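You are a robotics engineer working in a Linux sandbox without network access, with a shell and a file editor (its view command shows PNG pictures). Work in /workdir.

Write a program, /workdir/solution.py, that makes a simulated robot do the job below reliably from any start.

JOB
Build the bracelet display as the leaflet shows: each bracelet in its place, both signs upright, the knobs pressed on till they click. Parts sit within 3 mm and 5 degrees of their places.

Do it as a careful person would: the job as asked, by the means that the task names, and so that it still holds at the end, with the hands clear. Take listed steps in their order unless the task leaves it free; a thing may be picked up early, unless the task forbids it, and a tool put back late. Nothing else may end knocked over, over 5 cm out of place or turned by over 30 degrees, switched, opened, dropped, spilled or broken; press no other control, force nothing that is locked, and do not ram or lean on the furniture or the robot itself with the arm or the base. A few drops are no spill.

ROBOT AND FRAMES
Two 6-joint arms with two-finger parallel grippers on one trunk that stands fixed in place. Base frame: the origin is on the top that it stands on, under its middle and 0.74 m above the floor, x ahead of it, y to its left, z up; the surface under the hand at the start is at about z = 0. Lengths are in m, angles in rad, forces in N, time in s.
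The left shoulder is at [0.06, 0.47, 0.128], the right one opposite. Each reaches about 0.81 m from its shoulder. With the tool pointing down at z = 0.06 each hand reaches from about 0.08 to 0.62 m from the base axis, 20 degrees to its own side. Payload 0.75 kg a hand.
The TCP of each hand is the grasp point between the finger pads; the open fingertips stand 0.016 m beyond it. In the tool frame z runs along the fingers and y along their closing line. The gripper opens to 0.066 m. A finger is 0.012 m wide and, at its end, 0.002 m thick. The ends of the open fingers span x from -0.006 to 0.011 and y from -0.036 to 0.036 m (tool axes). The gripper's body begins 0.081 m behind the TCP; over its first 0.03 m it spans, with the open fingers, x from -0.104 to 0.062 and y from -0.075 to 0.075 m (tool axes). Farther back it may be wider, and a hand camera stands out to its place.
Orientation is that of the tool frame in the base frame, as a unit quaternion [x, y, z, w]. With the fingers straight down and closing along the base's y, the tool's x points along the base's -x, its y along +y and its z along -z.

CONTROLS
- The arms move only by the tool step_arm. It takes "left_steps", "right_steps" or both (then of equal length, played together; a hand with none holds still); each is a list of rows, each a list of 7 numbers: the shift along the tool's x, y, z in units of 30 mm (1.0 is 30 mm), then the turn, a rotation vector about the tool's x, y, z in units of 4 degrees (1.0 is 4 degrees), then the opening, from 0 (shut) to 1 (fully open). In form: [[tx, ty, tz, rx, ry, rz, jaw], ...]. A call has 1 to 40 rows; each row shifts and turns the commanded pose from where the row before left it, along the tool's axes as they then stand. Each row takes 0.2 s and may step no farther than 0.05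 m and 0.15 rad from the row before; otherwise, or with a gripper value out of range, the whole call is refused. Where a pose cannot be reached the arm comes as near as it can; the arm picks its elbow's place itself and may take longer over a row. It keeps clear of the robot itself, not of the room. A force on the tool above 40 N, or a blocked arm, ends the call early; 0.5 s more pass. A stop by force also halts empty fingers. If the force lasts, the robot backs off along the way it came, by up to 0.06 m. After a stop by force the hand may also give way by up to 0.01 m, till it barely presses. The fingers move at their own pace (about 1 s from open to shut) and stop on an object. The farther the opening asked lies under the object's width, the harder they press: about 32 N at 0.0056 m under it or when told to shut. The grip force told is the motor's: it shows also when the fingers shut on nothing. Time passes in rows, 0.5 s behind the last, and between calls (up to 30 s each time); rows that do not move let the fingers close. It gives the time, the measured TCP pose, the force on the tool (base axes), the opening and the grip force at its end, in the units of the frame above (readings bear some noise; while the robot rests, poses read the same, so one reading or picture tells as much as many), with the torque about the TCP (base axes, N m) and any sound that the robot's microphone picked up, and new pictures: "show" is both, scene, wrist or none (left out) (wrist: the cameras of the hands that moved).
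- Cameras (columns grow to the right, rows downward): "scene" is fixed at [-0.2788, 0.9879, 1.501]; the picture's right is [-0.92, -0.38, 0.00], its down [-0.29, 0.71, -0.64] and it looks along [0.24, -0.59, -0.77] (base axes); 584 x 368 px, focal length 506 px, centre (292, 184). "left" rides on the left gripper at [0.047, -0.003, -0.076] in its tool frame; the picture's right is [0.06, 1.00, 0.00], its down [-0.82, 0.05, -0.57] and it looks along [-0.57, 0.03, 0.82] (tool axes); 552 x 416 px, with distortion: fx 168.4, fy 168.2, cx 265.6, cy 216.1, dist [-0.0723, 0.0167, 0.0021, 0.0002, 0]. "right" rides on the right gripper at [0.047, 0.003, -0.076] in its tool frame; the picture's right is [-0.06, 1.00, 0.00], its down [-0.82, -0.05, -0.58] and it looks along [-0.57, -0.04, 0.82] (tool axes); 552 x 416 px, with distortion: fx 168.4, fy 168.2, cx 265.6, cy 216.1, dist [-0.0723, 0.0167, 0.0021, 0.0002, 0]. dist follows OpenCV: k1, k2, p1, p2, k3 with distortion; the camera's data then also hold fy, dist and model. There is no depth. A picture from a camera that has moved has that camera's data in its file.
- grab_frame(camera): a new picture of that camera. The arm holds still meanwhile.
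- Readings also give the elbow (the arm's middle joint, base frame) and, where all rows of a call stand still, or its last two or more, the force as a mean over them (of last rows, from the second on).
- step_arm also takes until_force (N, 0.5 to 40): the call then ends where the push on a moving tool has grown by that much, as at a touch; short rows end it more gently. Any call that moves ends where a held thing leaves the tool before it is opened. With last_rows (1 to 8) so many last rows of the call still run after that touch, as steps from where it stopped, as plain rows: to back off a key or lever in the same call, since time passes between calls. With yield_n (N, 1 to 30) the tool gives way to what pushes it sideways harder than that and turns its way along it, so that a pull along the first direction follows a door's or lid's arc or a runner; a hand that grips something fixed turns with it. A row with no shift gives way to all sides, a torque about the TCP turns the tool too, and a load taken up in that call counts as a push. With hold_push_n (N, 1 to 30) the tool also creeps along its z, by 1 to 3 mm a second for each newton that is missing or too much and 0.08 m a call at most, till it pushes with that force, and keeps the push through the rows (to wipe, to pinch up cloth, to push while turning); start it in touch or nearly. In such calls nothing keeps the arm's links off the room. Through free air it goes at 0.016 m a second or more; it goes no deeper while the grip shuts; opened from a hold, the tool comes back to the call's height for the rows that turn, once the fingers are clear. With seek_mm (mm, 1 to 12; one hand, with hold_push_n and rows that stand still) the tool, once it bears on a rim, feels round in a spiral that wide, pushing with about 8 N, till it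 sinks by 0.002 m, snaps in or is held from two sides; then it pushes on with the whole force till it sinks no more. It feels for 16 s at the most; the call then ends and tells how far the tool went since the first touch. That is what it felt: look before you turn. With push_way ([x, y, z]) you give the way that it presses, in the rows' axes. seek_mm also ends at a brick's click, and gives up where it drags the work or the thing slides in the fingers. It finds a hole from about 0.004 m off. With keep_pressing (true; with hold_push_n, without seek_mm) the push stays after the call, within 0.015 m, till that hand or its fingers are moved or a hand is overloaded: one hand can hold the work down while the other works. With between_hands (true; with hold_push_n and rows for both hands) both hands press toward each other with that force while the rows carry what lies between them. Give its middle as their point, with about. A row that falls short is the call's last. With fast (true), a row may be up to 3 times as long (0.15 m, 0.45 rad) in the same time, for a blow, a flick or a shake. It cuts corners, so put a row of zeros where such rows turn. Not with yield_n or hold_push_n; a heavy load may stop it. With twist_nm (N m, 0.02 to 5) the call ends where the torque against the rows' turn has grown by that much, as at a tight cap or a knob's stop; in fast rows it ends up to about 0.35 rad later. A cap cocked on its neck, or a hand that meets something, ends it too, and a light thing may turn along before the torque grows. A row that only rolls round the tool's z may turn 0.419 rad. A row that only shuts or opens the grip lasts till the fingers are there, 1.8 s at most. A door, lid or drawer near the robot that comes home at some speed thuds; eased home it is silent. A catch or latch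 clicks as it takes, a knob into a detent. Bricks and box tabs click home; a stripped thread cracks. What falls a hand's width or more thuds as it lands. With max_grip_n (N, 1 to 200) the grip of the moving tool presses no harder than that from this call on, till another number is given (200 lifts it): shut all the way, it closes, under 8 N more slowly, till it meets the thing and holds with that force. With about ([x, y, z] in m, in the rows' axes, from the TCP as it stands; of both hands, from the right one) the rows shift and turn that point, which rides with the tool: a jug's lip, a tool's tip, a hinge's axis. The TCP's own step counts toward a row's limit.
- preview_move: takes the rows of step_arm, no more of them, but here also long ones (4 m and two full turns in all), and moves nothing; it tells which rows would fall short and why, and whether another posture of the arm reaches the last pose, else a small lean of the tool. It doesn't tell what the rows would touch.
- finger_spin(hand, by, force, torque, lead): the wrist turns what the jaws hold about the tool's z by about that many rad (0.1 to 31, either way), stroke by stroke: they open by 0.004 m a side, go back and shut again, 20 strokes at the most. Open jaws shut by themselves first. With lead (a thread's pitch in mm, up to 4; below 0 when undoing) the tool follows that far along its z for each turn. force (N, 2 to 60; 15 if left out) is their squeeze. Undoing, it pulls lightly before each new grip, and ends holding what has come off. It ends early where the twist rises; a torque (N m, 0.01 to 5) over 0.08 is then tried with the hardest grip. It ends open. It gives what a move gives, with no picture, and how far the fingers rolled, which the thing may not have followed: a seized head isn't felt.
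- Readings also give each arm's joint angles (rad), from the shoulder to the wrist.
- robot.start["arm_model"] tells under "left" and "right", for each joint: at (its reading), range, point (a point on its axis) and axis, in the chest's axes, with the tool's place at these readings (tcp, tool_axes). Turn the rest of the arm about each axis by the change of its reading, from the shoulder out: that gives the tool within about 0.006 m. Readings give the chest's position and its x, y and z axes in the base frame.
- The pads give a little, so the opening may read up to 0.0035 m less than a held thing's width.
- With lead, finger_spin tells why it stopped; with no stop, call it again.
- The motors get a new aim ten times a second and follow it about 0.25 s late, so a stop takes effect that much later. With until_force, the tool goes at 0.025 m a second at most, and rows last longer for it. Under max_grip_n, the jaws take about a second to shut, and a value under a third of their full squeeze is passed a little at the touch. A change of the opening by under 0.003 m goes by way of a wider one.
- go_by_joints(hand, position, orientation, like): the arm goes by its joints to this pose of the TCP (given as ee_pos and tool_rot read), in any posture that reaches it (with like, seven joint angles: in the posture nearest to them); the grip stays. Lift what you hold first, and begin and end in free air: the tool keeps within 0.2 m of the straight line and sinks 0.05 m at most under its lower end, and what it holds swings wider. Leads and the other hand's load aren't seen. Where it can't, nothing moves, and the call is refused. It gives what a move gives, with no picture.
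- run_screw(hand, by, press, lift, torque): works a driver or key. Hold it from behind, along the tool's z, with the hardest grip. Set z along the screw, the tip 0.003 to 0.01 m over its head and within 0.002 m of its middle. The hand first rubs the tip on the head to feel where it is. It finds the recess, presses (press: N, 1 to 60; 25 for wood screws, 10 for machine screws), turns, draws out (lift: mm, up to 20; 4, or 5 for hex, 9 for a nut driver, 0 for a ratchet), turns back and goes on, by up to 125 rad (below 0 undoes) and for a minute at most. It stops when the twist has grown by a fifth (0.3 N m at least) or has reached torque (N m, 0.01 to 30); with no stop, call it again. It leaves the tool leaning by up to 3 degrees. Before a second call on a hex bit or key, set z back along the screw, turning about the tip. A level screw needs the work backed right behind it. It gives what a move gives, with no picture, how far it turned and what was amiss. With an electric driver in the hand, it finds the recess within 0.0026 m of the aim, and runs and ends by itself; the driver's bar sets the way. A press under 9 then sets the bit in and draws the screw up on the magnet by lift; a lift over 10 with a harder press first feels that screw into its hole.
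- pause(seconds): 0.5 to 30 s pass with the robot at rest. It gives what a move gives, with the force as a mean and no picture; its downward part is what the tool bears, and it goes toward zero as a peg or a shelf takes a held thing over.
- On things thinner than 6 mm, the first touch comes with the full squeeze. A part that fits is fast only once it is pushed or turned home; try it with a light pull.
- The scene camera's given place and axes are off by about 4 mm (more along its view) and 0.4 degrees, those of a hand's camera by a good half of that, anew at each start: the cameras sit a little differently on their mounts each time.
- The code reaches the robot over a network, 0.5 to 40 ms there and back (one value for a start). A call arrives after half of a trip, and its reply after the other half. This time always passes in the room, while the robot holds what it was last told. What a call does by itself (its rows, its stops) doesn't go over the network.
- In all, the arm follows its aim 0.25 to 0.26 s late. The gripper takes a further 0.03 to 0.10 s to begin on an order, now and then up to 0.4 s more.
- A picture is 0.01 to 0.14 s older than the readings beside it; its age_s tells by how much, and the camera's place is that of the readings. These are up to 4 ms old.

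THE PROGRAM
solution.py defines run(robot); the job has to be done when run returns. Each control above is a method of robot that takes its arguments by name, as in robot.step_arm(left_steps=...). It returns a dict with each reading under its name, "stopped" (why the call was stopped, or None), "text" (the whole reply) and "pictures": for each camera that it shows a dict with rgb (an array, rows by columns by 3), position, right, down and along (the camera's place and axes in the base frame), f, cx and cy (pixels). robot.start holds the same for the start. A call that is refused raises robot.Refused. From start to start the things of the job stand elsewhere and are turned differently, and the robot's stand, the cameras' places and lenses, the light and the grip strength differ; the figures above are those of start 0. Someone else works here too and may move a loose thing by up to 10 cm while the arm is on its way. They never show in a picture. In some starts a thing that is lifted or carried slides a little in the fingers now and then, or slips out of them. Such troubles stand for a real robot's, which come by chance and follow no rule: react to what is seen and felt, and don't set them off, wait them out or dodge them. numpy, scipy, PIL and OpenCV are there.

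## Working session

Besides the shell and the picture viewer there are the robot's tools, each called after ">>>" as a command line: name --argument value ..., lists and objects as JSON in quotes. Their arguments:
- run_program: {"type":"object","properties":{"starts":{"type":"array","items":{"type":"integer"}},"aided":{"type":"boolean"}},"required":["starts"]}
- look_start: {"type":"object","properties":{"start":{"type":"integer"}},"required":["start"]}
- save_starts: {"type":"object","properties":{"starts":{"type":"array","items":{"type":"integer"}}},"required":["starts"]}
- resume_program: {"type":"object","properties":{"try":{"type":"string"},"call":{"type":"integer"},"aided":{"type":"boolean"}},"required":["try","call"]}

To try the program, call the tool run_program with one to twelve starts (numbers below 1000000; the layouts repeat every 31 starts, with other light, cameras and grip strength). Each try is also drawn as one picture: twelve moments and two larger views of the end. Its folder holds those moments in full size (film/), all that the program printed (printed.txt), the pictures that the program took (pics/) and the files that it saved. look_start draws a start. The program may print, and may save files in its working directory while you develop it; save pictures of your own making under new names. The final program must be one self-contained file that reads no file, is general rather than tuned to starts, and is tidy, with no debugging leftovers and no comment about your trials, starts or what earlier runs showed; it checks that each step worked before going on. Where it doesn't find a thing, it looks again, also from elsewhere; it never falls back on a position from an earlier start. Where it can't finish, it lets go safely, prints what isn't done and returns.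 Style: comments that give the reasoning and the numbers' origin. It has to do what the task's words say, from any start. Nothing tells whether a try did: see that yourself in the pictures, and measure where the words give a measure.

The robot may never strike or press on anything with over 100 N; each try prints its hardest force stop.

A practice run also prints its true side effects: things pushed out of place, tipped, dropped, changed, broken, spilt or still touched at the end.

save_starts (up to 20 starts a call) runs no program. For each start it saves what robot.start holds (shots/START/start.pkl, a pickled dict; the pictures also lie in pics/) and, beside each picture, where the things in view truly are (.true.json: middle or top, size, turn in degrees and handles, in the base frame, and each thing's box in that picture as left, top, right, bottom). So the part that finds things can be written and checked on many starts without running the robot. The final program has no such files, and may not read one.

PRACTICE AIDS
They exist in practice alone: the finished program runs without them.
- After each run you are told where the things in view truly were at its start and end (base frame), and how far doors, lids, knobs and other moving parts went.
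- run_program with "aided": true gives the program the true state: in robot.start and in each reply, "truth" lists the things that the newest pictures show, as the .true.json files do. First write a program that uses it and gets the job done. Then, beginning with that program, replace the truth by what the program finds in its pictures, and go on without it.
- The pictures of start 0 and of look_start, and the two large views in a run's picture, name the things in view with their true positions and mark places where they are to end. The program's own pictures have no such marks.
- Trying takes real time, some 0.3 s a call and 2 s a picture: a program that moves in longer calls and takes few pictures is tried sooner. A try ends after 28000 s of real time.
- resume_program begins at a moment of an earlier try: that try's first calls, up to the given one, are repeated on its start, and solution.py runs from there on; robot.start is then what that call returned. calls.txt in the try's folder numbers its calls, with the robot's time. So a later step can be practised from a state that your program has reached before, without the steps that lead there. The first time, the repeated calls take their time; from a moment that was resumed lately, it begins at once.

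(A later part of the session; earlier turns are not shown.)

View /workdir/tmp/a.png

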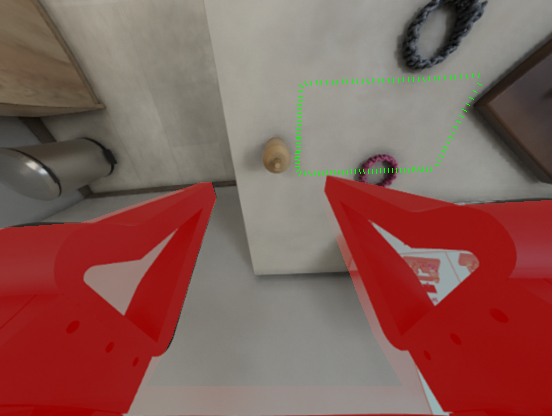

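>>> run_program --starts '[0,1]'

```text
start 0: the program ran to its end; ended at 197 s after 223 calls; force stops 0; side effects: none; picture: runs/008_start0/film.png
truly, at the start (base frame, m): display base middle [0.36, -0.08, 0.022], turned -90.0 degrees; display roll middle [0.28, 0.149, 0.049], turned 65.0 degrees; display roll middle [0.48, -0.207, 0.049], turned -15.0 degrees; purple bracelet middle [0.018, -0.137, 0.009], turned -16.0 degrees; teal bracelet middle [0.471, 0.236, 0.009], turned -14.0 degrees; pink bracelet middle [0.482, -0.449, 0.009], turned 26.0 degrees; yellow bracelet middle [0.455, 0.115, 0.009], turned -117.0 degrees; white bracelet middle [0.174, 0.138, 0.009], turned -90.0 degrees; grey bracelet middle [0.36, -0.272, 0.009], turned 23.0 degrees; top bar middle [0.2, -0.119, 0.019], turned 149.0 degrees; header sign middle [0.211, -0.382, 0.035], turned -115.0 degrees; price sign middle [0.156, -0.357, 0.03], turned -115.0 degrees; brass knob middle [0.354, 0.223, 0.011], turned -119.0 degrees; brass knob middle [0.237, 0.022, 0.011], turned 61.0 degrees; bar rest middle [0.193, -0.1, 0.006], turned -78.0 degrees; hand crank middle [0.404, 0.32, 0.031], turned -180.0 degrees
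truly, at the end (base frame, m): display base middle [0.36, -0.08, 0.022], turned -90.0 degrees; display roll middle [0.28, 0.149, 0.049], turned 65.0 degrees; display roll middle [0.48, -0.207, 0.049], turned -15.0 degrees; purple bracelet middle [0.018, -0.137, 0.009], turned -16.0 degrees; teal bracelet middle [0.471, 0.236, 0.009], turned -14.0 degrees; pink bracelet middle [0.482, -0.449, 0.009], turned 26.0 degrees; yellow bracelet middle [0.455, 0.115, 0.009], turned -117.0 degrees; white bracelet middle [0.174, 0.138, 0.009], turned -90.0 degrees; grey bracelet middle [0.36, -0.272, 0.009], turned 23.0 degrees; top bar middle [0.2, -0.119, 0.019], turned 149.0 degrees; header sign middle [0.211, -0.382, 0.035], turned -115.0 degrees; price sign middle [0.156, -0.357, 0.03], turned -115.0 degrees; brass knob middle [0.354, 0.223, 0.011], turned -119.0 degrees; brass knob middle [0.237, 0.022, 0.011], turned 61.0 degrees; bar rest middle [0.193, -0.1, 0.006], turned -78.0 degrees; cover plate middle [0.26, 0.397, 0.013], turned -90.0 degrees

start 1: the program ran to its end; ended at 192 s after 223 calls; force stops 0; side effects: none; picture: runs/008_start1/film.png
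truly, at the start (base frame, m): display base middle [0.36, -0.08, 0.022], turned -90.0 degrees; display roll middle [0.331, 0.099, 0.049], turned -128.0 degrees; display roll middle [0.395, -0.488, 0.049], turned -115.0 degrees; purple bracelet middle [0.204, -0.208, 0.009], turned 177.0 degrees; teal bracelet middle [0.152, 0.125, 0.009], turned 76.0 degrees; pink bracelet middle [0.312, -0.274, 0.009], turned 80.0 degrees; yellow bracelet middle [0.363, 0.237, 0.009], turned -69.0 degrees; white bracelet middle [0.464, 0.107, 0.009], turned -1.0 degrees; grey bracelet middle [0.262, -0.474, 0.009], turned -71.0 degrees; top bar middle [0.162, -0.035, 0.02], turned 94.0 degrees; header sign middle [0.197, -0.332, 0.035], turned -113.0 degrees; price sign middle [0.142, -0.309, 0.03], turned -113.0 degrees; brass knob middle [0.522, 0.17, 0.011], turned 114.0 degrees; brass knob middle [0.468, 0.033, 0.011], turned 40.0 degrees; hand crank middle [0.404, 0.32, 0.031], turned -180.0 degrees; bar rest middle [0.196, -0.089, 0.006], turned -66.0 degrees
truly, at the end (base frame, m): display base middle [0.36, -0.08, 0.022], turned -90.0 degrees; display roll middle [0.331, 0.099, 0.049], turned -128.0 degrees; display roll middle [0.395, -0.488, 0.049], turned -115.0 degrees; purple bracelet middle [0.204, -0.208, 0.009], turned 177.0 degrees; teal bracelet middle [0.152, 0.125, 0.009], turned 76.0 degrees; pink bracelet middle [0.312, -0.274, 0.009], turned 80.0 degrees; yellow bracelet middle [0.363, 0.237, 0.009], turned -69.0 degrees; white bracelet middle [0.464, 0.107, 0.009], turned -1.0 degrees; grey bracelet middle [0.262, -0.474, 0.009], turned -71.0 degrees; top bar middle [0.162, -0.035, 0.02], turned 94.0 degrees; header sign middle [0.197, -0.332, 0.035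], turned -113.0 degrees; price sign middle [0.142, -0.309, 0.03], turned -113.0 degrees; brass knob middle [0.522, 0.17, 0.011], turned 114.0 degrees; brass knob middle [0.468, 0.033, 0.011], turned 40.0 degrees; bar rest middle [0.196, -0.089, 0.006], turned -66.0 degrees; leaflet middle [0.625, -0.083, 0.133], turned -92.0 degrees
```

```bash
cd /workdir; cat runs/008_start0/out.txt; cut -c1-100 runs/008_start1/out.txt | tail -12
```

```text
True
1.6/-1.3 1.2/-1.8 0.7/+0.6 0.6/+1.1 0.7/+0.2 | 1.7/-2.1 1.9/-3.1 0.6/+0.7 2.1/+2.6 0.4/-1.1 | [-2. -1.  0.  2. -4. -5.  0. -3.  2.  1. -2.  4.]
1.9/-2.2 0.6/-0.6 0.5/+0.0 1.4/+0.2 1.1/-0.1 | 1.1/-0.4 0.7/-1.1 1.2/+0.3 1.0/-0.1 1.1/-0.2 | [-2. -2. -0. -2. -2. -2.  1. -5.  2.  2. -1.  3.]
0.8/+1.8 1.2/-0.7 0.9/-0.7 0.7/-0.6 0.7/-0.3 | 1.0/+0.5 0.8/-0.2 0.7/+0.3 1.8/+0.0 1.6/+0.6 | [-1. -2. -2. -1. -3.  1.  2. -3.  2. -2.  0.  3.]
1.7/-1.3 0.5/-0.2 0.7/+0.2 1.8/-0.5 0.3/-0.3 | 0.6/-0.8 0.7/-0.0 0.5/+0.2 1.3/+0.8 0.9/+0.6 | [-1. -1. -5. -3. -0. -0.  2. -0. -1. -0.  2.  4.]
0.3/+0.4 1.2/+0.2 1.2/-0.6 0.1/-0.8 0.2/-0.5 | 1.2/+0.8 0.5/-0.2 0.5/-0.2 0.5/-0.2 0.5/-0.2 | [-1. -0. -5. -1.  5.  2.  2. -1. -6.  1.  1.  3.]
1.0/+0.0 1.0/+0.8 0.3/-1.0 0.4/-0.0 1.4/-0.4 | 1.0/+1.3 1.1/+0.1 0.6/+0.1 1.5/+0.3 0.6/-1.5 | [-2. -2. -7. -3.  4.  0.  2. -0. -0.  2.  2.  4.]
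1.0/+1.4 1.2/+1.2 0.8/-0.1 0.4/-0.6 0.7/-0.5 | 1.9/+1.0 1.5/-1.0 2.4/-1.7 1.0/-0.4 1.0/+0.2 | [-3. -3. -7. -3.  2. -2.  0.  0. -1.  2. -4. -0.]
0.8/-0.7 0.6/+0.1 0.6/+0.9 1.4/+0.9 0.5/+0.0 | 0.7/+1.2 0.7/+0.7 0.5/-0.2 0.5/-0.2 0.5/-0.7 | [-5.  2. -9.  1.  2. -2.  0.  1. -4.  3.  1.  3.]
0.9/-1.2 0.9/+1.5 2.1/+1.4 1.2/+0.5 1.3/+1.2 | 0.3/-0.8 1.0/-0.9 2.4/-3.1 1.1/-1.9 1.0/-1.0 | [  1.   1. -14.  -0.   3.   6.   1.   3.  -6.   2.   4.   4.]
0.9/-1.0 0.7/+1.6 0.8/+2.7 1.9/+2.4 0.5/-2.2 | 0.9/+0.1 0.8/-1.8 0.4/-1.3 0.6/-0.5 0.4/-0.1 | [ 1. -0. -8. -3. -1.  5.  4. -0. -0.  1.  3.  3.]
1.1/-1.7 2.0/-0.8 0.5/-0.4 2.4/+0.3 0.4/+0.4 | 1.1/+1.0 1.7/-0.7 1.0/-1.4 0.9/+1.4 0.8/+2.0 | [-0. -1. -8. -2. -1.  1.  1.  0. -2.  3.  3.  4.]
1.6/-0.5 1.0/+1.4 0.9/-0.1 1.2/-0.9 0.7/+0.0 | 0.8/+1.5 0.9/-0.6 0.7/-0.0 0.4/+0.8 0.4/-0.2 | [ -2.   0. -10.  -1.  -1.   0.   2.   2.  -3.   4.   3.   7.]
0.2/+1.3 1.0/+1.4 1.0/-0.0 1.0/-0.5 1.2/-0.7 | 0.9/+1.4 0.4/-0.8 1.3/-2.0 0.6/-0.5 0.7/+1.5 | [ -1.   1. -12.   1.  -2.   3.   3.   2.  -5.   1.   7.   6.]
1.0/+0.9 0.7/+0.3 0.7/+0.3 0.7/+0.3 0.8/+0.6 | 1.3/+0.3 0.3/-0.3 0.1/-0.2 0.6/-1.8 0.2/+0.6 | [-1. -1. -9. -2. -3.  7.  6. -0. -3.  0.  1.  6.]
2.1/-1.2 1.2/-0.6 0.4/+0.5 2.0/+1.2 0.9/+1.7 | 0.4/+1.3 0.5/-0.4 0.5/-1.6 0.6/-1.6 0.8/+0.5 | [-2. -2. -6.  0. -4.  2.  6. -2. -4.  3. -4.  2.]
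5.6/+1.2 2.4/-0.5 0.7/-1.1 0.1/+0.5 1.6/+0.2 | 0.9/+2.5 0.7/-0.9 0.6/-1.0 1.3/+1.7 1.6/+3.2 | [ -3.  -2. -10.  -4.   1.   0.   1.  -2.  -1.   4.  -3.   7.]
1.3/-0.6 2.3/+0.3 1.9/+0.6 1.6/+2.6 1.6/+1.6 | 1.0/+4.0 1.5/+0.8 1.0/-0.2 0.6/-0.3 2.3/-0.0 | [  1.   1. -11.  -4.  -2.  -1.   2.   2.   0.   1.  -1.   9.]
1.1/-1.9 0.7/-1.7 0.7/-1.0 0.6/+0.5 0.8/+1.2 | 0.7/+1.4 0.9/+1.0 2.1/-2.3 0.4/+0.2 1.0/+0.2 | [ -3.   3. -13.  -4.   2.   0.   2.   3.  -8.   1.   1.   5.]
0.8/+0.8 1.3/-1.2 0.8/-0.7 0.4/+0.8 0.8/+0.8 | 2.1/+0.6 1.3/-1.9 0.6/-0.7 1.6/+0.7 1.2/+0.5 | [ -3.   2. -11.  -2.   4.   4.   1.  -0.  -9.   0.   1.   7.]
1.3/+2.5 1.7/-0.6 1.2/+0.2 1.5/-0.3 1.4/+1.4 | 0.7/+2.3 0.4/+0.2 0.9/-2.8 0.8/-1.7 0.6/+1.4 | [ -3.   1. -13.   2.   4.   3.   2.  -1.  -9.   0.  -0.  10.]
0.6/+3.9 1.9/+2.1 1.1/-1.0 1.1/-0.8 1.0/+1.0 | 1.7/+1.1 0.7/+1.3 1.3/-1.5 1.5/+0.7 2.1/+0.8 | [ 1. -3. -9.  1.  1.  2.  2.  1. -3.  2. -1.  9.]
0.9/+1.4 1.1/+1.1 0.7/-0.5 1.0/-0.1 0.9/-0.2 | 0.3/+2.1 0.4/+0.4 0.4/+0.2 1.7/-1.2 0.5/+1.8 | [  0.  -1. -11.  -2.  -3.   0.   1.   0.   1.  -2.   3.   6.]
1.8/+0.8 0.9/-0.5 0.8/-0.6 0.5/+1.0 1.4/+0.7 | 1.3/+0.1 1.0/-0.3 1.0/-1.2 1.2/-0.9 1.4/+0.1 | [ 1.  
1.7/-1.6 1.2/+0.4 0.8/+0.5 0.9/+0.3 0.8/+0.5 | 1.2/+0.9 0.9/-0.2 0.2/-2.5 1.9/+2.3 2.2/+3.6 | [ -0. 
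1.5/+3.4 1.0/+0.3 0.6/+0.3 0.9/-0.4 0.2/+0.8 | 0.5/+1.7 1.0/+0.9 1.1/+0.6 0.7/+0.0 1.1/-0.4 | [-0.  
3.6/+3.6 1.7/+0.2 1.6/-1.3 0.1/+0.2 0.4/+1.3 | 1.7/+0.2 1.2/-0.7 1.1/-0.8 1.1/-0.9 0.3/-0.9 | [-2.  
1.4/-1.5 2.3/+0.5 0.7/-2.7 0.4/-2.2 2.0/-0.7 | 1.6/+0.1 1.0/-1.5 1.3/+1.3 1.6/-3.8 0.3/+0.4 | [-1. -
4.4/+4.6 1.4/+1.0 0.9/-0.7 1.1/-1.5 0.6/-1.3 | 1.9/+1.4 0.5/+0.5 0.2/+0.6 2.3/+0.0 0.9/+1.9 | [-2.  
2.2/-1.1 1.2/+0.4 1.1/+1.1 1.1/+0.7 1.9/+1.0 | 0.1/-2.2 1.0/-0.5 1.0/+2.7 2.9/+4.3 0.6/-2.1 | [-3.  
2.1/-3.2 0.4/-2.3 1.3/-1.0 0.5/+1.2 1.9/-0.2 | 1.9/-3.5 2.3/-3.5 0.5/-2.2 0.5/+1.0 1.3/+0.5 | [-0. -
0.6/+1.5 1.5/-0.6 0.9/-0.6 1.2/-0.8 1.6/+2.0 | 1.8/+2.0 0.3/-1.7 1.7/+0.3 1.0/+0.1 0.7/+0.3 | [-1. -
0.4/-0.4 1.5/-0.2 0.8/+0.3 0.1/+0.7 0.7/+1.6 | 0.8/+1.3 0.6/+0.7 0.2/-0.0 0.5/-1.1 1.0/-1.1 | [-1. -
3.3/+2.2 1.9/+0.6 0.6/+0.7 1.0/+0.2 0.7/+0.3 | 0.5/+0.5 0.9/-0.2 1.4/-0.6 2.2/+1.1 1.4/-0.1 | [-0. -
2.3/+1.6 0.7/+0.3 0.5/-2.4 1.3/-0.7 1.5/+0.3 | 0.9/+1.9 1.2/-1.6 0.4/-1.1 0.4/-1.6 0.8/-3.0 | [-1. -
```

```bash
cd /workdir && ls -la . src dev runs && cat build.py && cat dev/logtail.py
```

```text
.:
total 72
drwxr-xr-x  9 agent agent  4096 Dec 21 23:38 .
drwxr-xr-x 22 root  root   4096 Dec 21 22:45 ..
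-rw-r--r--  1 agent agent   284 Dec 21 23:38 build.py
drwxr-xr-x  3 agent agent  4096 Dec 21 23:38 dev
-rw-r--r--  1 agent agent   853 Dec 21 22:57 mont.py
drwxr-xr-x  2 agent agent  4096 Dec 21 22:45 pics
drwxr-xr-x 15 agent agent  4096 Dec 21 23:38 runs
drwxr-xr-x 33 agent agent  4096 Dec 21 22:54 shots
-rw-r--r--  1 agent agent 20704 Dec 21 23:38 solution.py
drwxr-xr-x  2 agent agent  4096 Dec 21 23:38 src
drwxr-xr-x  3 agent agent  4096 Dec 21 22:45 start0
drwxr-xr-x  2 agent agent  4096 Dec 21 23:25 tmp

dev:
total 84
drwxr-xr-x 3 agent agent  4096 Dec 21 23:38 .
drwxr-xr-x 9 agent agent  4096 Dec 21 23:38 ..
drwxr-xr-x 2 agent agent  4096 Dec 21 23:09 __pycache__
-rw-r--r-- 1 agent agent  1361 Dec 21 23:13 an1.py
-rw-r--r-- 1 agent agent  3055 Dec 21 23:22 an2.py
-rw-r--r-- 1 agent agent  1501 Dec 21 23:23 an3.py
-rw-r--r-- 1 agent agent  2754 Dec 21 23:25 an4.py
-rw-r--r-- 1 agent agent  1344 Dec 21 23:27 an5.py
-rw-r--r-- 1 agent agent  1679 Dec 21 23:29 an6.py
-rw-r--r-- 1 agent agent  1642 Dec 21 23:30 an7.py
-rw-r--r-- 1 agent agent  2794 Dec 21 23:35 an8.py
-rw-r--r-- 1 agent agent  3905 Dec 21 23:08 devlib.py
-rw-r--r-- 1 agent agent  1008 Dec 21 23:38 e1.py
-rw-r--r-- 1 agent agent   962 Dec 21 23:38 logtail.py
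-rw-r--r-- 1 agent agent   853 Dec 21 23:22 mont.py
-rw-r--r-- 1 agent agent 18734 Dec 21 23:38 prog.py
-rw-r--r-- 1 agent agent  3143 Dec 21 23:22 vis0.py

runs:
total 60
drwxr-xr-x 15 agent agent 4096 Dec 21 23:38 .
drwxr-xr-x  9 agent agent 4096 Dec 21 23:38 ..
drwxr-xr-x  3 agent agent 4096 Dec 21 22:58 003_start1
drwxr-xr-x  4 agent agent 4096 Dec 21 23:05 004_start0
drwxr-xr-x  4 agent agent 4096 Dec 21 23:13 005_start0
drwxr-xr-x  4 agent agent 4096 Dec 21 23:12 005_start1
drwxr-xr-x  4 agent agent 4096 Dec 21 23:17 006_start0
drwxr-xr-x  4 agent agent 4096 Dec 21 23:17 006_start1
drwxr-xr-x  4 agent agent 4096 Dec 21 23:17 006_start2
drwxr-xr-x  4 agent agent 4096 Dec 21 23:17 006_start35
drwxr-xr-x  4 agent agent 4096 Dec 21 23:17 006_start4
drwxr-xr-x  4 agent agent 4096 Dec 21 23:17 006_start47
drwxr-xr-x  4 agent agent 4096 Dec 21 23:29 007_start1
drwxr-xr-x  4 agent agent 4096 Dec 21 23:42 008_start0
drwxr-xr-x  4 agent agent 4096 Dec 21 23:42 008_start1

src:
total 32
drwxr-xr-x 2 agent agent 4096 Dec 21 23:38 .
drwxr-xr-x 9 agent agent 4096 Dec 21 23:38 ..
-rw-r--r-- 1 agent agent 9946 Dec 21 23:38 10_core.py
-rw-r--r-- 1 agent agent 8788 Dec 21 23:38 30_arm.py
import glob,sys
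src=''.join(open(f).read() for f in sorted(glob.glob('/workdir/src/*.py')))
open('/workdir/dev/prog.py','w').write(src)
if len(sys.argv)>1:
    open('/workdir/solution.py','w').write(src+(''.join(open(f).read() for f in sys.argv[1:]) if sys.argv[1]!='final' else ''))


import pickle as _pickle, time as _time
class Logged:
    """dev only: records every call (without pixels; they are in pics/)"""
    def __init__(s, robot):
        s.r = robot; s.start = robot.start; s.Refused = robot.Refused; s.f = open('log.pkl', 'wb'); s.n = 0; s.put('start', {}, robot.start)
    def put(s, n, k, r):
        r = dict(r); r['pictures'] = {c: dict(p, rgb=cv2.imencode('.png', p['rgb'])[1]) for c, p in r.get('pictures', {}).items()}
        _pickle.dump((n, k, r), s.f); s.f.flush()
    def note(s, name, **k): _pickle.dump(('note', name, k), s.f)
    def __getattr__(s, n):
        def f(**k):
            try: r = getattr(s.r, n)(**k)
            except s.Refused as e:
                _pickle.dump(('refused', k, str(e)), s.f); raise
            s.n += 1; s.put(n, k, r); return r
        return f
_out = open('out.txt', 'w', buffering=1)
def say(*a): print(*a, file=_out)
np.set_printoptions(linewidth=200, suppress=True, precision=2)
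```

```bash
cd /workdir && cat src/10_core.py && cat src/30_arm.py
```

```text
import cv2
import numpy as np
from scipy.optimize import least_squares
from scipy.spatial import cKDTree
from scipy.spatial.transform import Rotation

cv2.setNumThreads(1)
MM = 0.001
DEG = np.pi / 180
UP = np.array([0.0, 0.0, 1.0])


# ------------------------------------------------------------------ poses (4 x 4 matrices)

def unit(v):
    return v / np.maximum(np.linalg.norm(v, axis=-1, keepdims=True), 1e-12)


def wrap(angle):
    return (angle + np.pi) % (2 * np.pi) - np.pi


def turn(axis, angle):
    """Pose(s) turned about x, y or z (axis 0, 1, 2)."""
    angle = np.asarray(angle, float)
    pose = np.zeros(angle.shape + (4, 4))
    i, j = (axis + 1) % 3, (axis + 2) % 3
    pose[..., axis, axis] = pose[..., 3, 3] = 1
    pose[..., i, i] = pose[..., j, j] = np.cos(angle)
    pose[..., j, i] = np.sin(angle)
    pose[..., i, j] = -np.sin(angle)
    return pose


def shift(x=0.0, y=0.0, z=0.0):
    pose = np.eye(4)
    pose[:3, 3] = x, y, z
    return pose


def inverse(pose):
    return np.linalg.inv(pose)


def apply(pose, points):
    return points @ np.swapaxes(pose[..., :3, :3], -1, -2) + (pose[..., None, :3, 3] if pose.ndim > 2 else pose[:3, 3])


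def nudged(pose, step):
    """The pose shifted by step[:3] and turned about its own origin by step[3:], in outer axes."""
    out = pose.copy()
    out[:3, 3] += step[:3]
    out[:3, :3] = Rotation.from_rotvec(step[3:]).as_matrix() @ pose[:3, :3]
    return out


def difference(a, b):
    """The step with which nudged(b, step) is a."""
    return np.r_[a[:3, 3] - b[:3, 3], Rotation.from_matrix(a[:3, :3] @ b[:3, :3].T).as_rotvec()]


def heading(pose):
    return np.arctan2(pose[1, 0], pose[0, 0])


def tilt(pose):
    return np.arccos(np.clip(pose[2, 2], -1, 1))


def flat(x, y, yaw=0.0, z=0.0):
    return shift(x, y, z) @ turn(2, yaw)


def hand_pose(position, yaw=0.0, lean=0.0, roll=0.0):
    """Fingers down; with a lean they point ahead, towards the yaw, with the camera behind them."""
    return shift(*position) @ turn(2, yaw) @ turn(1, np.pi - lean) @ turn(0, roll)


# ------------------------------------------------------------------ shapes (lists of convex pieces)

def box(x, y, z):
    return np.array([(a, b, c) for a in x for b in y for c in z]) * MM


def lathe(profile, sides=32):
    """A convex body of revolution from (radius, height) pairs in mm."""
    a = np.arange(sides) * 2 * np.pi / sides
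    return np.vstack([np.c_[r * np.cos(a), r * np.sin(a), np.full(sides, z)] for r, z in profile]) * MM


def hoop(profile, count=20):
    """A ring with this convex section, cut into convex segments."""
    rim = lathe(profile, count).reshape(len(profile), count, 3)
    return [np.vstack([rim[:, k - 1], rim[:, k]]) for k in range(count)]


def rounded_box(x, y, z, radius):
    ball = unit(np.array([(a, b, c) for a in (0, 1, 2) for b in (0, 1, 2) for c in (0, 1, 2)][1:], float))
    signs = box((-1, 1), (-1, 1), (-1, 1)) / MM
    return np.vstack([corner + (ball - 1) * sign * radius * MM for corner, sign in zip(box(x, y, z), signs)])


# One finger in tool axes (mm), y counted outwards from its tip; triangulated from hand-camera pictures.
FINGER = [np.array(p) * MM for p in (
    [(-1, 0, 16), (8.5, 0, 16), (9.3, 3, 14), (-1, 3, 14), (20, 6, -38), (20, 26, -38), (-26, 7, -50), (-26, 27, -50)],
    [(x, y, z) for y in (7, 28) for x, z in ((20, -38), (28, -48), (25, -59), (20, -81), (-19, -81), (-22, -59), (-26, -50))])]
# Straight edges of a finger's outline: two ends (mm), and the way to the background.
FINGER_EDGES = [((-1.9, 0.15, 12.5), (-23.6, 6.3, -46.0), (-1, 0, 0)), ((7.5, 0, 16.2), (0, -0.2, 15.6), (0, 0, 1)),
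                ((9.3, 2.9, 13.4), (16.05, 17.6, -20.3), (1, 0, 0)), ((-18.4, 7.75, -60.4), (-18.45, 7.75, -66.4), (-1, 0, 0)),
                ((16.95, 7.5, -55.2), (5.95, 7.5, -55.2), (0, 0, 1))]
# Rail, housing on the far side, camera and wrist: the task's figures, split up as the pictures show them.
PALM = [box((-28, 28), (-75, 75), (-115, -81)), box((-122, -55), (-26, 26), (-150, -83)),
        box((35, 62), (-15, 15), (-100, -72)), box((-40, 35), (-35, 35), (-200, -115))]
TIP = np.array([3.7, 0, 16]) * MM      # middle of the fingertips
FULL_OPENING = 66 * MM


def fingers(opening):
    return [(piece + [0, opening / 2, 0]) * [1, side, 1] for side in (-1, 1) for piece in FINGER]


# ------------------------------------------------------------------ pictures

def sample(image, pixels):
    pixels = pixels.astype(np.float32)
    return cv2.remap(image, pixels[..., 0], pixels[..., 1], cv2.INTER_CUBIC, borderMode=cv2.BORDER_REPLICATE)


class View:
    """A picture with its lens and its camera's pose (x right, y down, z along the view)."""

    def __init__(self, picture, arm=None):
        self.rgb = np.asarray(picture["rgb"])
        self.focal = np.array([picture["f"], picture.get("fy", picture["f"])])
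        self.centre = np.array([picture["cx"], picture["cy"]])
        self.dist = np.array(picture.get("dist", np.zeros(5)), float)
        self.pose = shift(*picture["position"])
        self.pose[:3, :3] = Rotation.from_matrix(np.c_[picture["right"], picture["down"], picture["along"]]).as_matrix()
        self.arm = arm
        if arm:
            self.joints, self.opening = arm.joints.copy(), arm.opening

    def update(self):
        """Take the camera's pose from the arm's calibration, and mask the fingers."""
        self.tool = self.arm.tool(self.joints)
        self.pose = self.tool @ self.arm.mount
        self.hidden = cv2.dilate(self.mask(fingers(self.opening), self.tool), np.ones((5, 5), np.uint8))
        self.hidden[-30:] = 1      # the palm may show along the lower border
        return self

    def project(self, points):
        p = (points - self.pose[:3, 3]) @ self.pose[:3, :3]
        # Points far outside the picture, or behind the camera, are held at three focal lengths.
        z = np.maximum(p[..., 2], np.hypot(p[..., 0], p[..., 1]) / 3 + 1e-9)
        x, y = p[..., 0] / z, p[..., 1] / z
        r2 = x * x + y * y
        k1, k2, p1, p2, k3 = self.dist
        a = 1 + r2 * (k1 + r2 * (k2 + r2 * k3))
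        return np.stack([x * a + 2 * p1 * x * y + p2 * (r2 + 2 * x * x),
                         y * a + 2 * p2 * x * y + p1 * (r2 + 2 * y * y)], -1) * self.focal + self.centre

    def inside(self, pixels, margin=3):
        height, width = self.rgb.shape[:2]
        return ((pixels >= margin) & (pixels <= [width - 1 - margin, height - 1 - margin])).all(-1)

    def read(self, image, pixels):
        height, width = self.rgb.shape[:2]
        at = np.clip(np.rint(pixels).astype(int), 0, [width - 1, height - 1])
        return image[at[..., 1], at[..., 0]]

    def rims(self, pieces, pose, spacing):
        """For each piece, points round its silhouette (about so many pixels apart), and the rim's direction there."""
        eye = apply(inverse(pose), self.pose[:3, 3])
        for piece in pieces:
            rays = piece - eye
            ahead = np.clip(eye, piece.min(0), piece.max(0)) - eye
            ahead = unit(ahead if ahead.any() else rays.mean(0))
            a = unit(np.cross(ahead, [0.27, 0.53, 0.8]))
            plane = rays @ np.c_[a, np.cross(ahead, a)] / np.maximum(rays @ ahead, 1e-4)[:, None]
            corners = cv2.convexHull(plane.astype(np.float32), returnPoints=False)[:, 0]
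            corners = np.r_[corners, corners[0]]
            arc = np.r_[0, np.cumsum(np.linalg.norm(np.diff(unit(rays[corners]), axis=0), axis=1) + 1e-9)]
            at = arc if spacing is None else np.linspace(0, arc[-1], max(8, int(arc[-1] * self.focal[0] / spacing)), endpoint=False)
            if spacing is None:
                at = np.sort(np.r_[arc[:-1], np.arange(0, arc[-1], 0.08)])
            edge = np.clip(np.searchsorted(arc, at, side="right") - 1, 0, len(arc) - 2)
            along = np.diff(piece[corners], axis=0)[edge]
            points = piece[corners[edge]] + along * ((at - arc[edge]) / np.diff(arc)[edge])[:, None]
            yield apply(pose, points), unit(along) @ pose[:3, :3].T

    def mask(self, pieces, pose):
        mask = np.zeros(self.rgb.shape[:2], np.uint8)
        for points, _ in self.rims(pieces, pose, None):
            if ((points - self.pose[:3, 3]) @ self.pose[:3, 2]).max() > 0:
                cv2.fillPoly(mask, [np.rint(self.project(points) * 8).astype(np.int32)], 1, shift=3)
        return mask

    def outline(self, pieces, pose, spacing=3):
        """Points on the outline of all pieces together: in space, in the picture, and the outward normals."""
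        points, along = (np.vstack(a) for a in zip(*self.rims(pieces, pose, spacing)))
        pixels = self.project(points)
        normals = unit(self.project(points + 1e-4 * along) - pixels)[:, ::-1] * [1, -1]
        keep = self.inside(pixels)
        if len(pieces) > 1:
            keep &= self.read(self.mask(pieces, pose), pixels + 1.8 * normals) == 0
        return points[keep], pixels[keep], normals[keep]


def find_edges(image, pixels, normals, reach, rate):
    """Along each normal, the offset of the best edge within the reach (pixels), and its strength.

    rate(inner, outer) judges an edge by the image's values on its two sides.
    """
    steps = np.arange(-reach - 2.5, reach + 2.6, 0.5)
    values = sample(image, pixels[:, None] + steps[:, None] * normals[:, None]).reshape(len(pixels), len(steps), -1)
    slope = np.linalg.norm(values[:, 6:-2] - values[:, 2:-6], axis=2)
    peak = (slope[:, 1:-1] >= slope[:, 2:]) & (slope[:, 1:-1] > slope[:, :-2])
    strength = slope[:, 1:-1] * peak * rate(values[:, 1:-9], values[:, 9:-1])
    steps = steps[5:-5]
    best = np.argmax(strength * (1 - 0.5 * np.abs(steps) / reach), axis=1)
    rows = np.arange(len(pixels))
    before, at, after = (slope[rows, best + k] for k in range(3))
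    fine = 0.25 * (before - after) / np.minimum(before - 2 * at + after, -1e-6)
    return steps[best] + np.clip(fine, -0.5, 0.5), strength[rows, best]


# ------------------------------------------------------------------ an arm

class Interrupted(Exception):
    """A move ended early: by force, or because the held thing left the fingers."""


class Arm:
    """Kinematics and motion. Joint angles are as the motors read them; poses are the true ones."""

    JOINTS = [0, 1, 3, 4, 5, 6]      # the third of the seven listed joints does not move

    def __init__(self, robot, side):
        self.robot, self.side = robot, side
        start = robot.start
        model = start["arm_model"][side]
        points = np.array(model["point"])
        self.shoulder = points[1] + start["chest position"]
        upper = points[3] - points[1]
        self.upper, self.fore = np.linalg.norm(upper), np.linalg.norm(points[5] - points[3])
        self.hand = np.linalg.norm(model["tcp"] - points[5])
        self.sign = np.where([1, 0, 0, 1, 0, 1], np.sign(model["axis"][0][2]), 1.0)      # the left arm is mirrored
        waist = self.sign[0] * model["at"][0]
        self.crook = np.arctan2(upper[:2] @ [np.cos(waist), np.sin(waist)], upper[2]) - model["at"][1]
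        self.limits = np.array(model["range"])[self.JOINTS]
        self.offsets = np.zeros(6)      # true angles less read ones; calibration finds them
        self.take(start)
        # The task's figures for the camera's mount; calibration refines it.
        self.given_mount = shift(47 * MM, 2.9 * MM * self.sign[0], -75.4 * MM)
        self.given_mount[:3, :3] = Rotation.from_matrix(np.array(
            [[-0.06, -0.817, -0.5736], [0.9982, -0.049, -0.0348], [0, -0.5746, 0.8184]])
            * np.outer([1, self.sign[0], 1], [self.sign[0], 1, 1])).as_matrix()
        self.mount = self.given_mount
        self.command = self.joints.copy()
        self.command_known = False
        self.way = np.ones(6)           # which way each joint was last driven
        self.learnt = np.zeros((2, 6))  # what the lag has beyond the usual, for each way
        self.jaw = 1.0

    def take(self, reply):
        self.reply = reply
        self.joints = np.array(reply[self.side + "_joint angles"])[self.JOINTS]
        self.opening = reply[self.side + "_grip_width"]

    def forward(self, angles):
        q = np.moveaxis(angles * self.sign, -1, 0)
        return (shift(*self.shoulder) @ turn(2, q[0]) @ turn(1, q[1] + self.crook) @ shift(z=self.upper)
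                @ turn(1, q[2] - self.crook) @ shift(z=self.fore)
                @ turn(2, q[3]) @ turn(1, q[4]) @ turn(2, q[5]) @ shift(z=self.hand))

    def tool(self, joints=None):
        return self.forward((self.joints if joints is None else joints) + self.offsets)

    def solve(self, pose):
        """Joints (elbow up) for the pose(s), and the room left to the nearest limit in rad; below 0: out of reach."""
        wrist = pose[..., :3, 3] - self.hand * pose[..., :3, 2] - self.shoulder
        waist, radius = np.arctan2(wrist[..., 1], wrist[..., 0]), np.hypot(wrist[..., 0], wrist[..., 1])
        cosine = ((wrist ** 2).sum(-1) - self.upper ** 2 - self.fore ** 2) / (2 * self.upper * self.fore)
        bend = np.arccos(np.clip(cosine, -1, 1))
        rise = np.arctan2(radius, wrist[..., 2]) - np.arctan2(self.fore * np.sin(bend), self.upper + self.fore * np.cos(bend))
        rest = turn(1, -rise - bend) @ turn(2, -waist) @ pose
        joints = self.sign * np.stack([waist, rise - self.crook, bend + self.crook, np.arctan2(rest[..., 1, 2], rest[..., 0, 2]),
                                       np.arccos(np.clip(rest[..., 2, 2], -1, 1)), np.arctan2(rest[..., 2, 1], -rest[..., 2, 0])], -1)
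        joints = joints - self.offsets
        room = np.minimum(joints - self.limits[:, 0], self.limits[:, 1] - joints).min(-1) - 0.06      # 0.06: the largest lag
        # A nearly straight elbow or wrist turns small moves into wide swings.
        room = np.minimum(room, np.minimum(np.where(cosine < 1, bend, 1 - cosine) - 0.3, joints[..., 4] - 0.3))
        return joints, np.minimum(room, 1.9 - np.abs(joints[..., 3]))

    def lag(self, joints, way):
        """How far a command has to lead the joints that are driven this way: sag and friction, as measured in free air."""
        radius = self.upper * np.sin(joints[1] + self.crook) + self.fore * np.sin(joints[1] + joints[2])
        sag = np.array([0, -49 * radius, -5, 0, 0, 0])
        friction = np.array([3, 11 + 17 * radius, 9, 3, 3, 3.5])
        return (sag + way * friction) / 1000 + np.where(way > 0, *self.learnt)

    def rows_to(self, command):
        """The rows that take the commanded pose to these joint angles."""
        rows, last = [], self.forward(self.command)
        step = difference(self.forward(command), last)
        count = int(max(np.linalg.norm(step[:3]) / 0.045, np.abs(command - self.command).sum() / 0.3, np.linalg.norm(step[3:]) / 0.135)) + 1
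        for pose in self.forward(np.linspace(self.command, command, count + 1)[1:]):
            row = difference(inverse(last) @ pose, np.eye(4)) / np.repeat([0.03, 4 * DEG], 3)
            rows.append([*map(float, row), float(self.jaw)])
            last = pose
        self.command = command
        return rows

    def send(self, rows, **options):
        for first in range(0, len(rows), 40):
            last_part = first + 40 >= len(rows)
            self.take(self.robot.step_arm(**{self.side + "_steps": rows[first:first + 40]}, **(options if last_part else {})))
            if self.reply["stopped"] or "short" in self.reply["text"]:
                self.lose_command()
                raise Interrupted(self.reply["stopped"] or "a pose was not reached")

    def lose_command(self):
        """The robot has moved the commanded pose by itself: guess it, until anchor() sets it anew."""
        self.command = self.joints + (self.lag(self.joints, self.way) + self.lag(self.joints, -self.way)) / 2
        self.command_known = False

    def anchor(self):
        """Rows are relative; go_by_joints is absolute, so it makes the commanded pose known. Free air only."""
        if not self.command_known:
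            pose = self.forward(self.command)
            try:
                self.take(self.robot.go_by_joints(hand=self.side, position=pose[:3, 3].tolist(), like=np.insert(self.command, 2, 0).tolist(),
                                                  orientation=Rotation.from_matrix(pose[:3, :3]).as_quat().tolist()))
                self.command_known = not self.reply["stopped"]
            except self.robot.Refused:
                pass

    def follow(self, path, still=0, **options):
        """Drive through these joint angles, each joint led by its lag."""
        rows, last = [], self.joints
        for joints in path:
            moving = np.abs(joints - last) > 0.0015      # one encoder count
            self.way = np.where(moving, np.sign(joints - last), self.way)
            last = np.where(moving, joints, last)
            rows += self.rows_to(joints + self.lag(joints, self.way))
        self.send(rows + [[0.0] * 6 + [float(self.jaw)]] * still, **options)

    def line(self, pose, step=0.02, start=None):
        """Joints along the straight line to the pose."""
        start = self.tool() if start is None else start
        way = difference(pose, start)
        count = int(max(np.linalg.norm(way[:3]) / step, np.linalg.norm(way[3:]) / 0.12)) + 1
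        joints, room = self.solve(np.array([nudged(start, way * k / count) for k in range(1, count + 1)]))
        if room.min() < -0.05 or np.abs(np.diff(joints, axis=0)).max(initial=0) > 1:
            raise Interrupted("a pose is out of reach")
        return joints

    def learn(self, goal, gain):
        """What is left to the goal in free air is lag that wasn't allowed for."""
        rows = (self.way < 0).astype(int), np.arange(6)
        self.learnt[rows] = np.clip(self.learnt[rows] + gain * (goal - self.joints), -0.02, 0.02)

    def settle(self, pose, point=TIP, within=1.0 * MM, height=1.5 * MM, tries=8):
        """Come to rest in free air with this point of the tool at its place; gives the error left."""
        goal = self.solve(pose)[0]
        for attempt in range(tries + 1):
            error = apply(self.tool(), point) - apply(pose, point)
            askew = np.linalg.norm(difference(self.tool(), pose)[3:])
            if attempt == tries or (np.hypot(*error[:2]) < within and abs(error[2]) < height and askew < 0.7 * DEG):
                return error
            if attempt:
                self.learn(goal, 0.6)
            self.follow([goal])

    def grip(self, opening, still=1, **options):
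        self.jaw = np.clip(opening / FULL_OPENING, 0, 1)
        self.send([[0.0] * 6 + [float(self.jaw)]] * still, **options)

    def look(self):
        return View(self.robot.grab_frame(camera=self.side)["pictures"][self.side], self).update()
```

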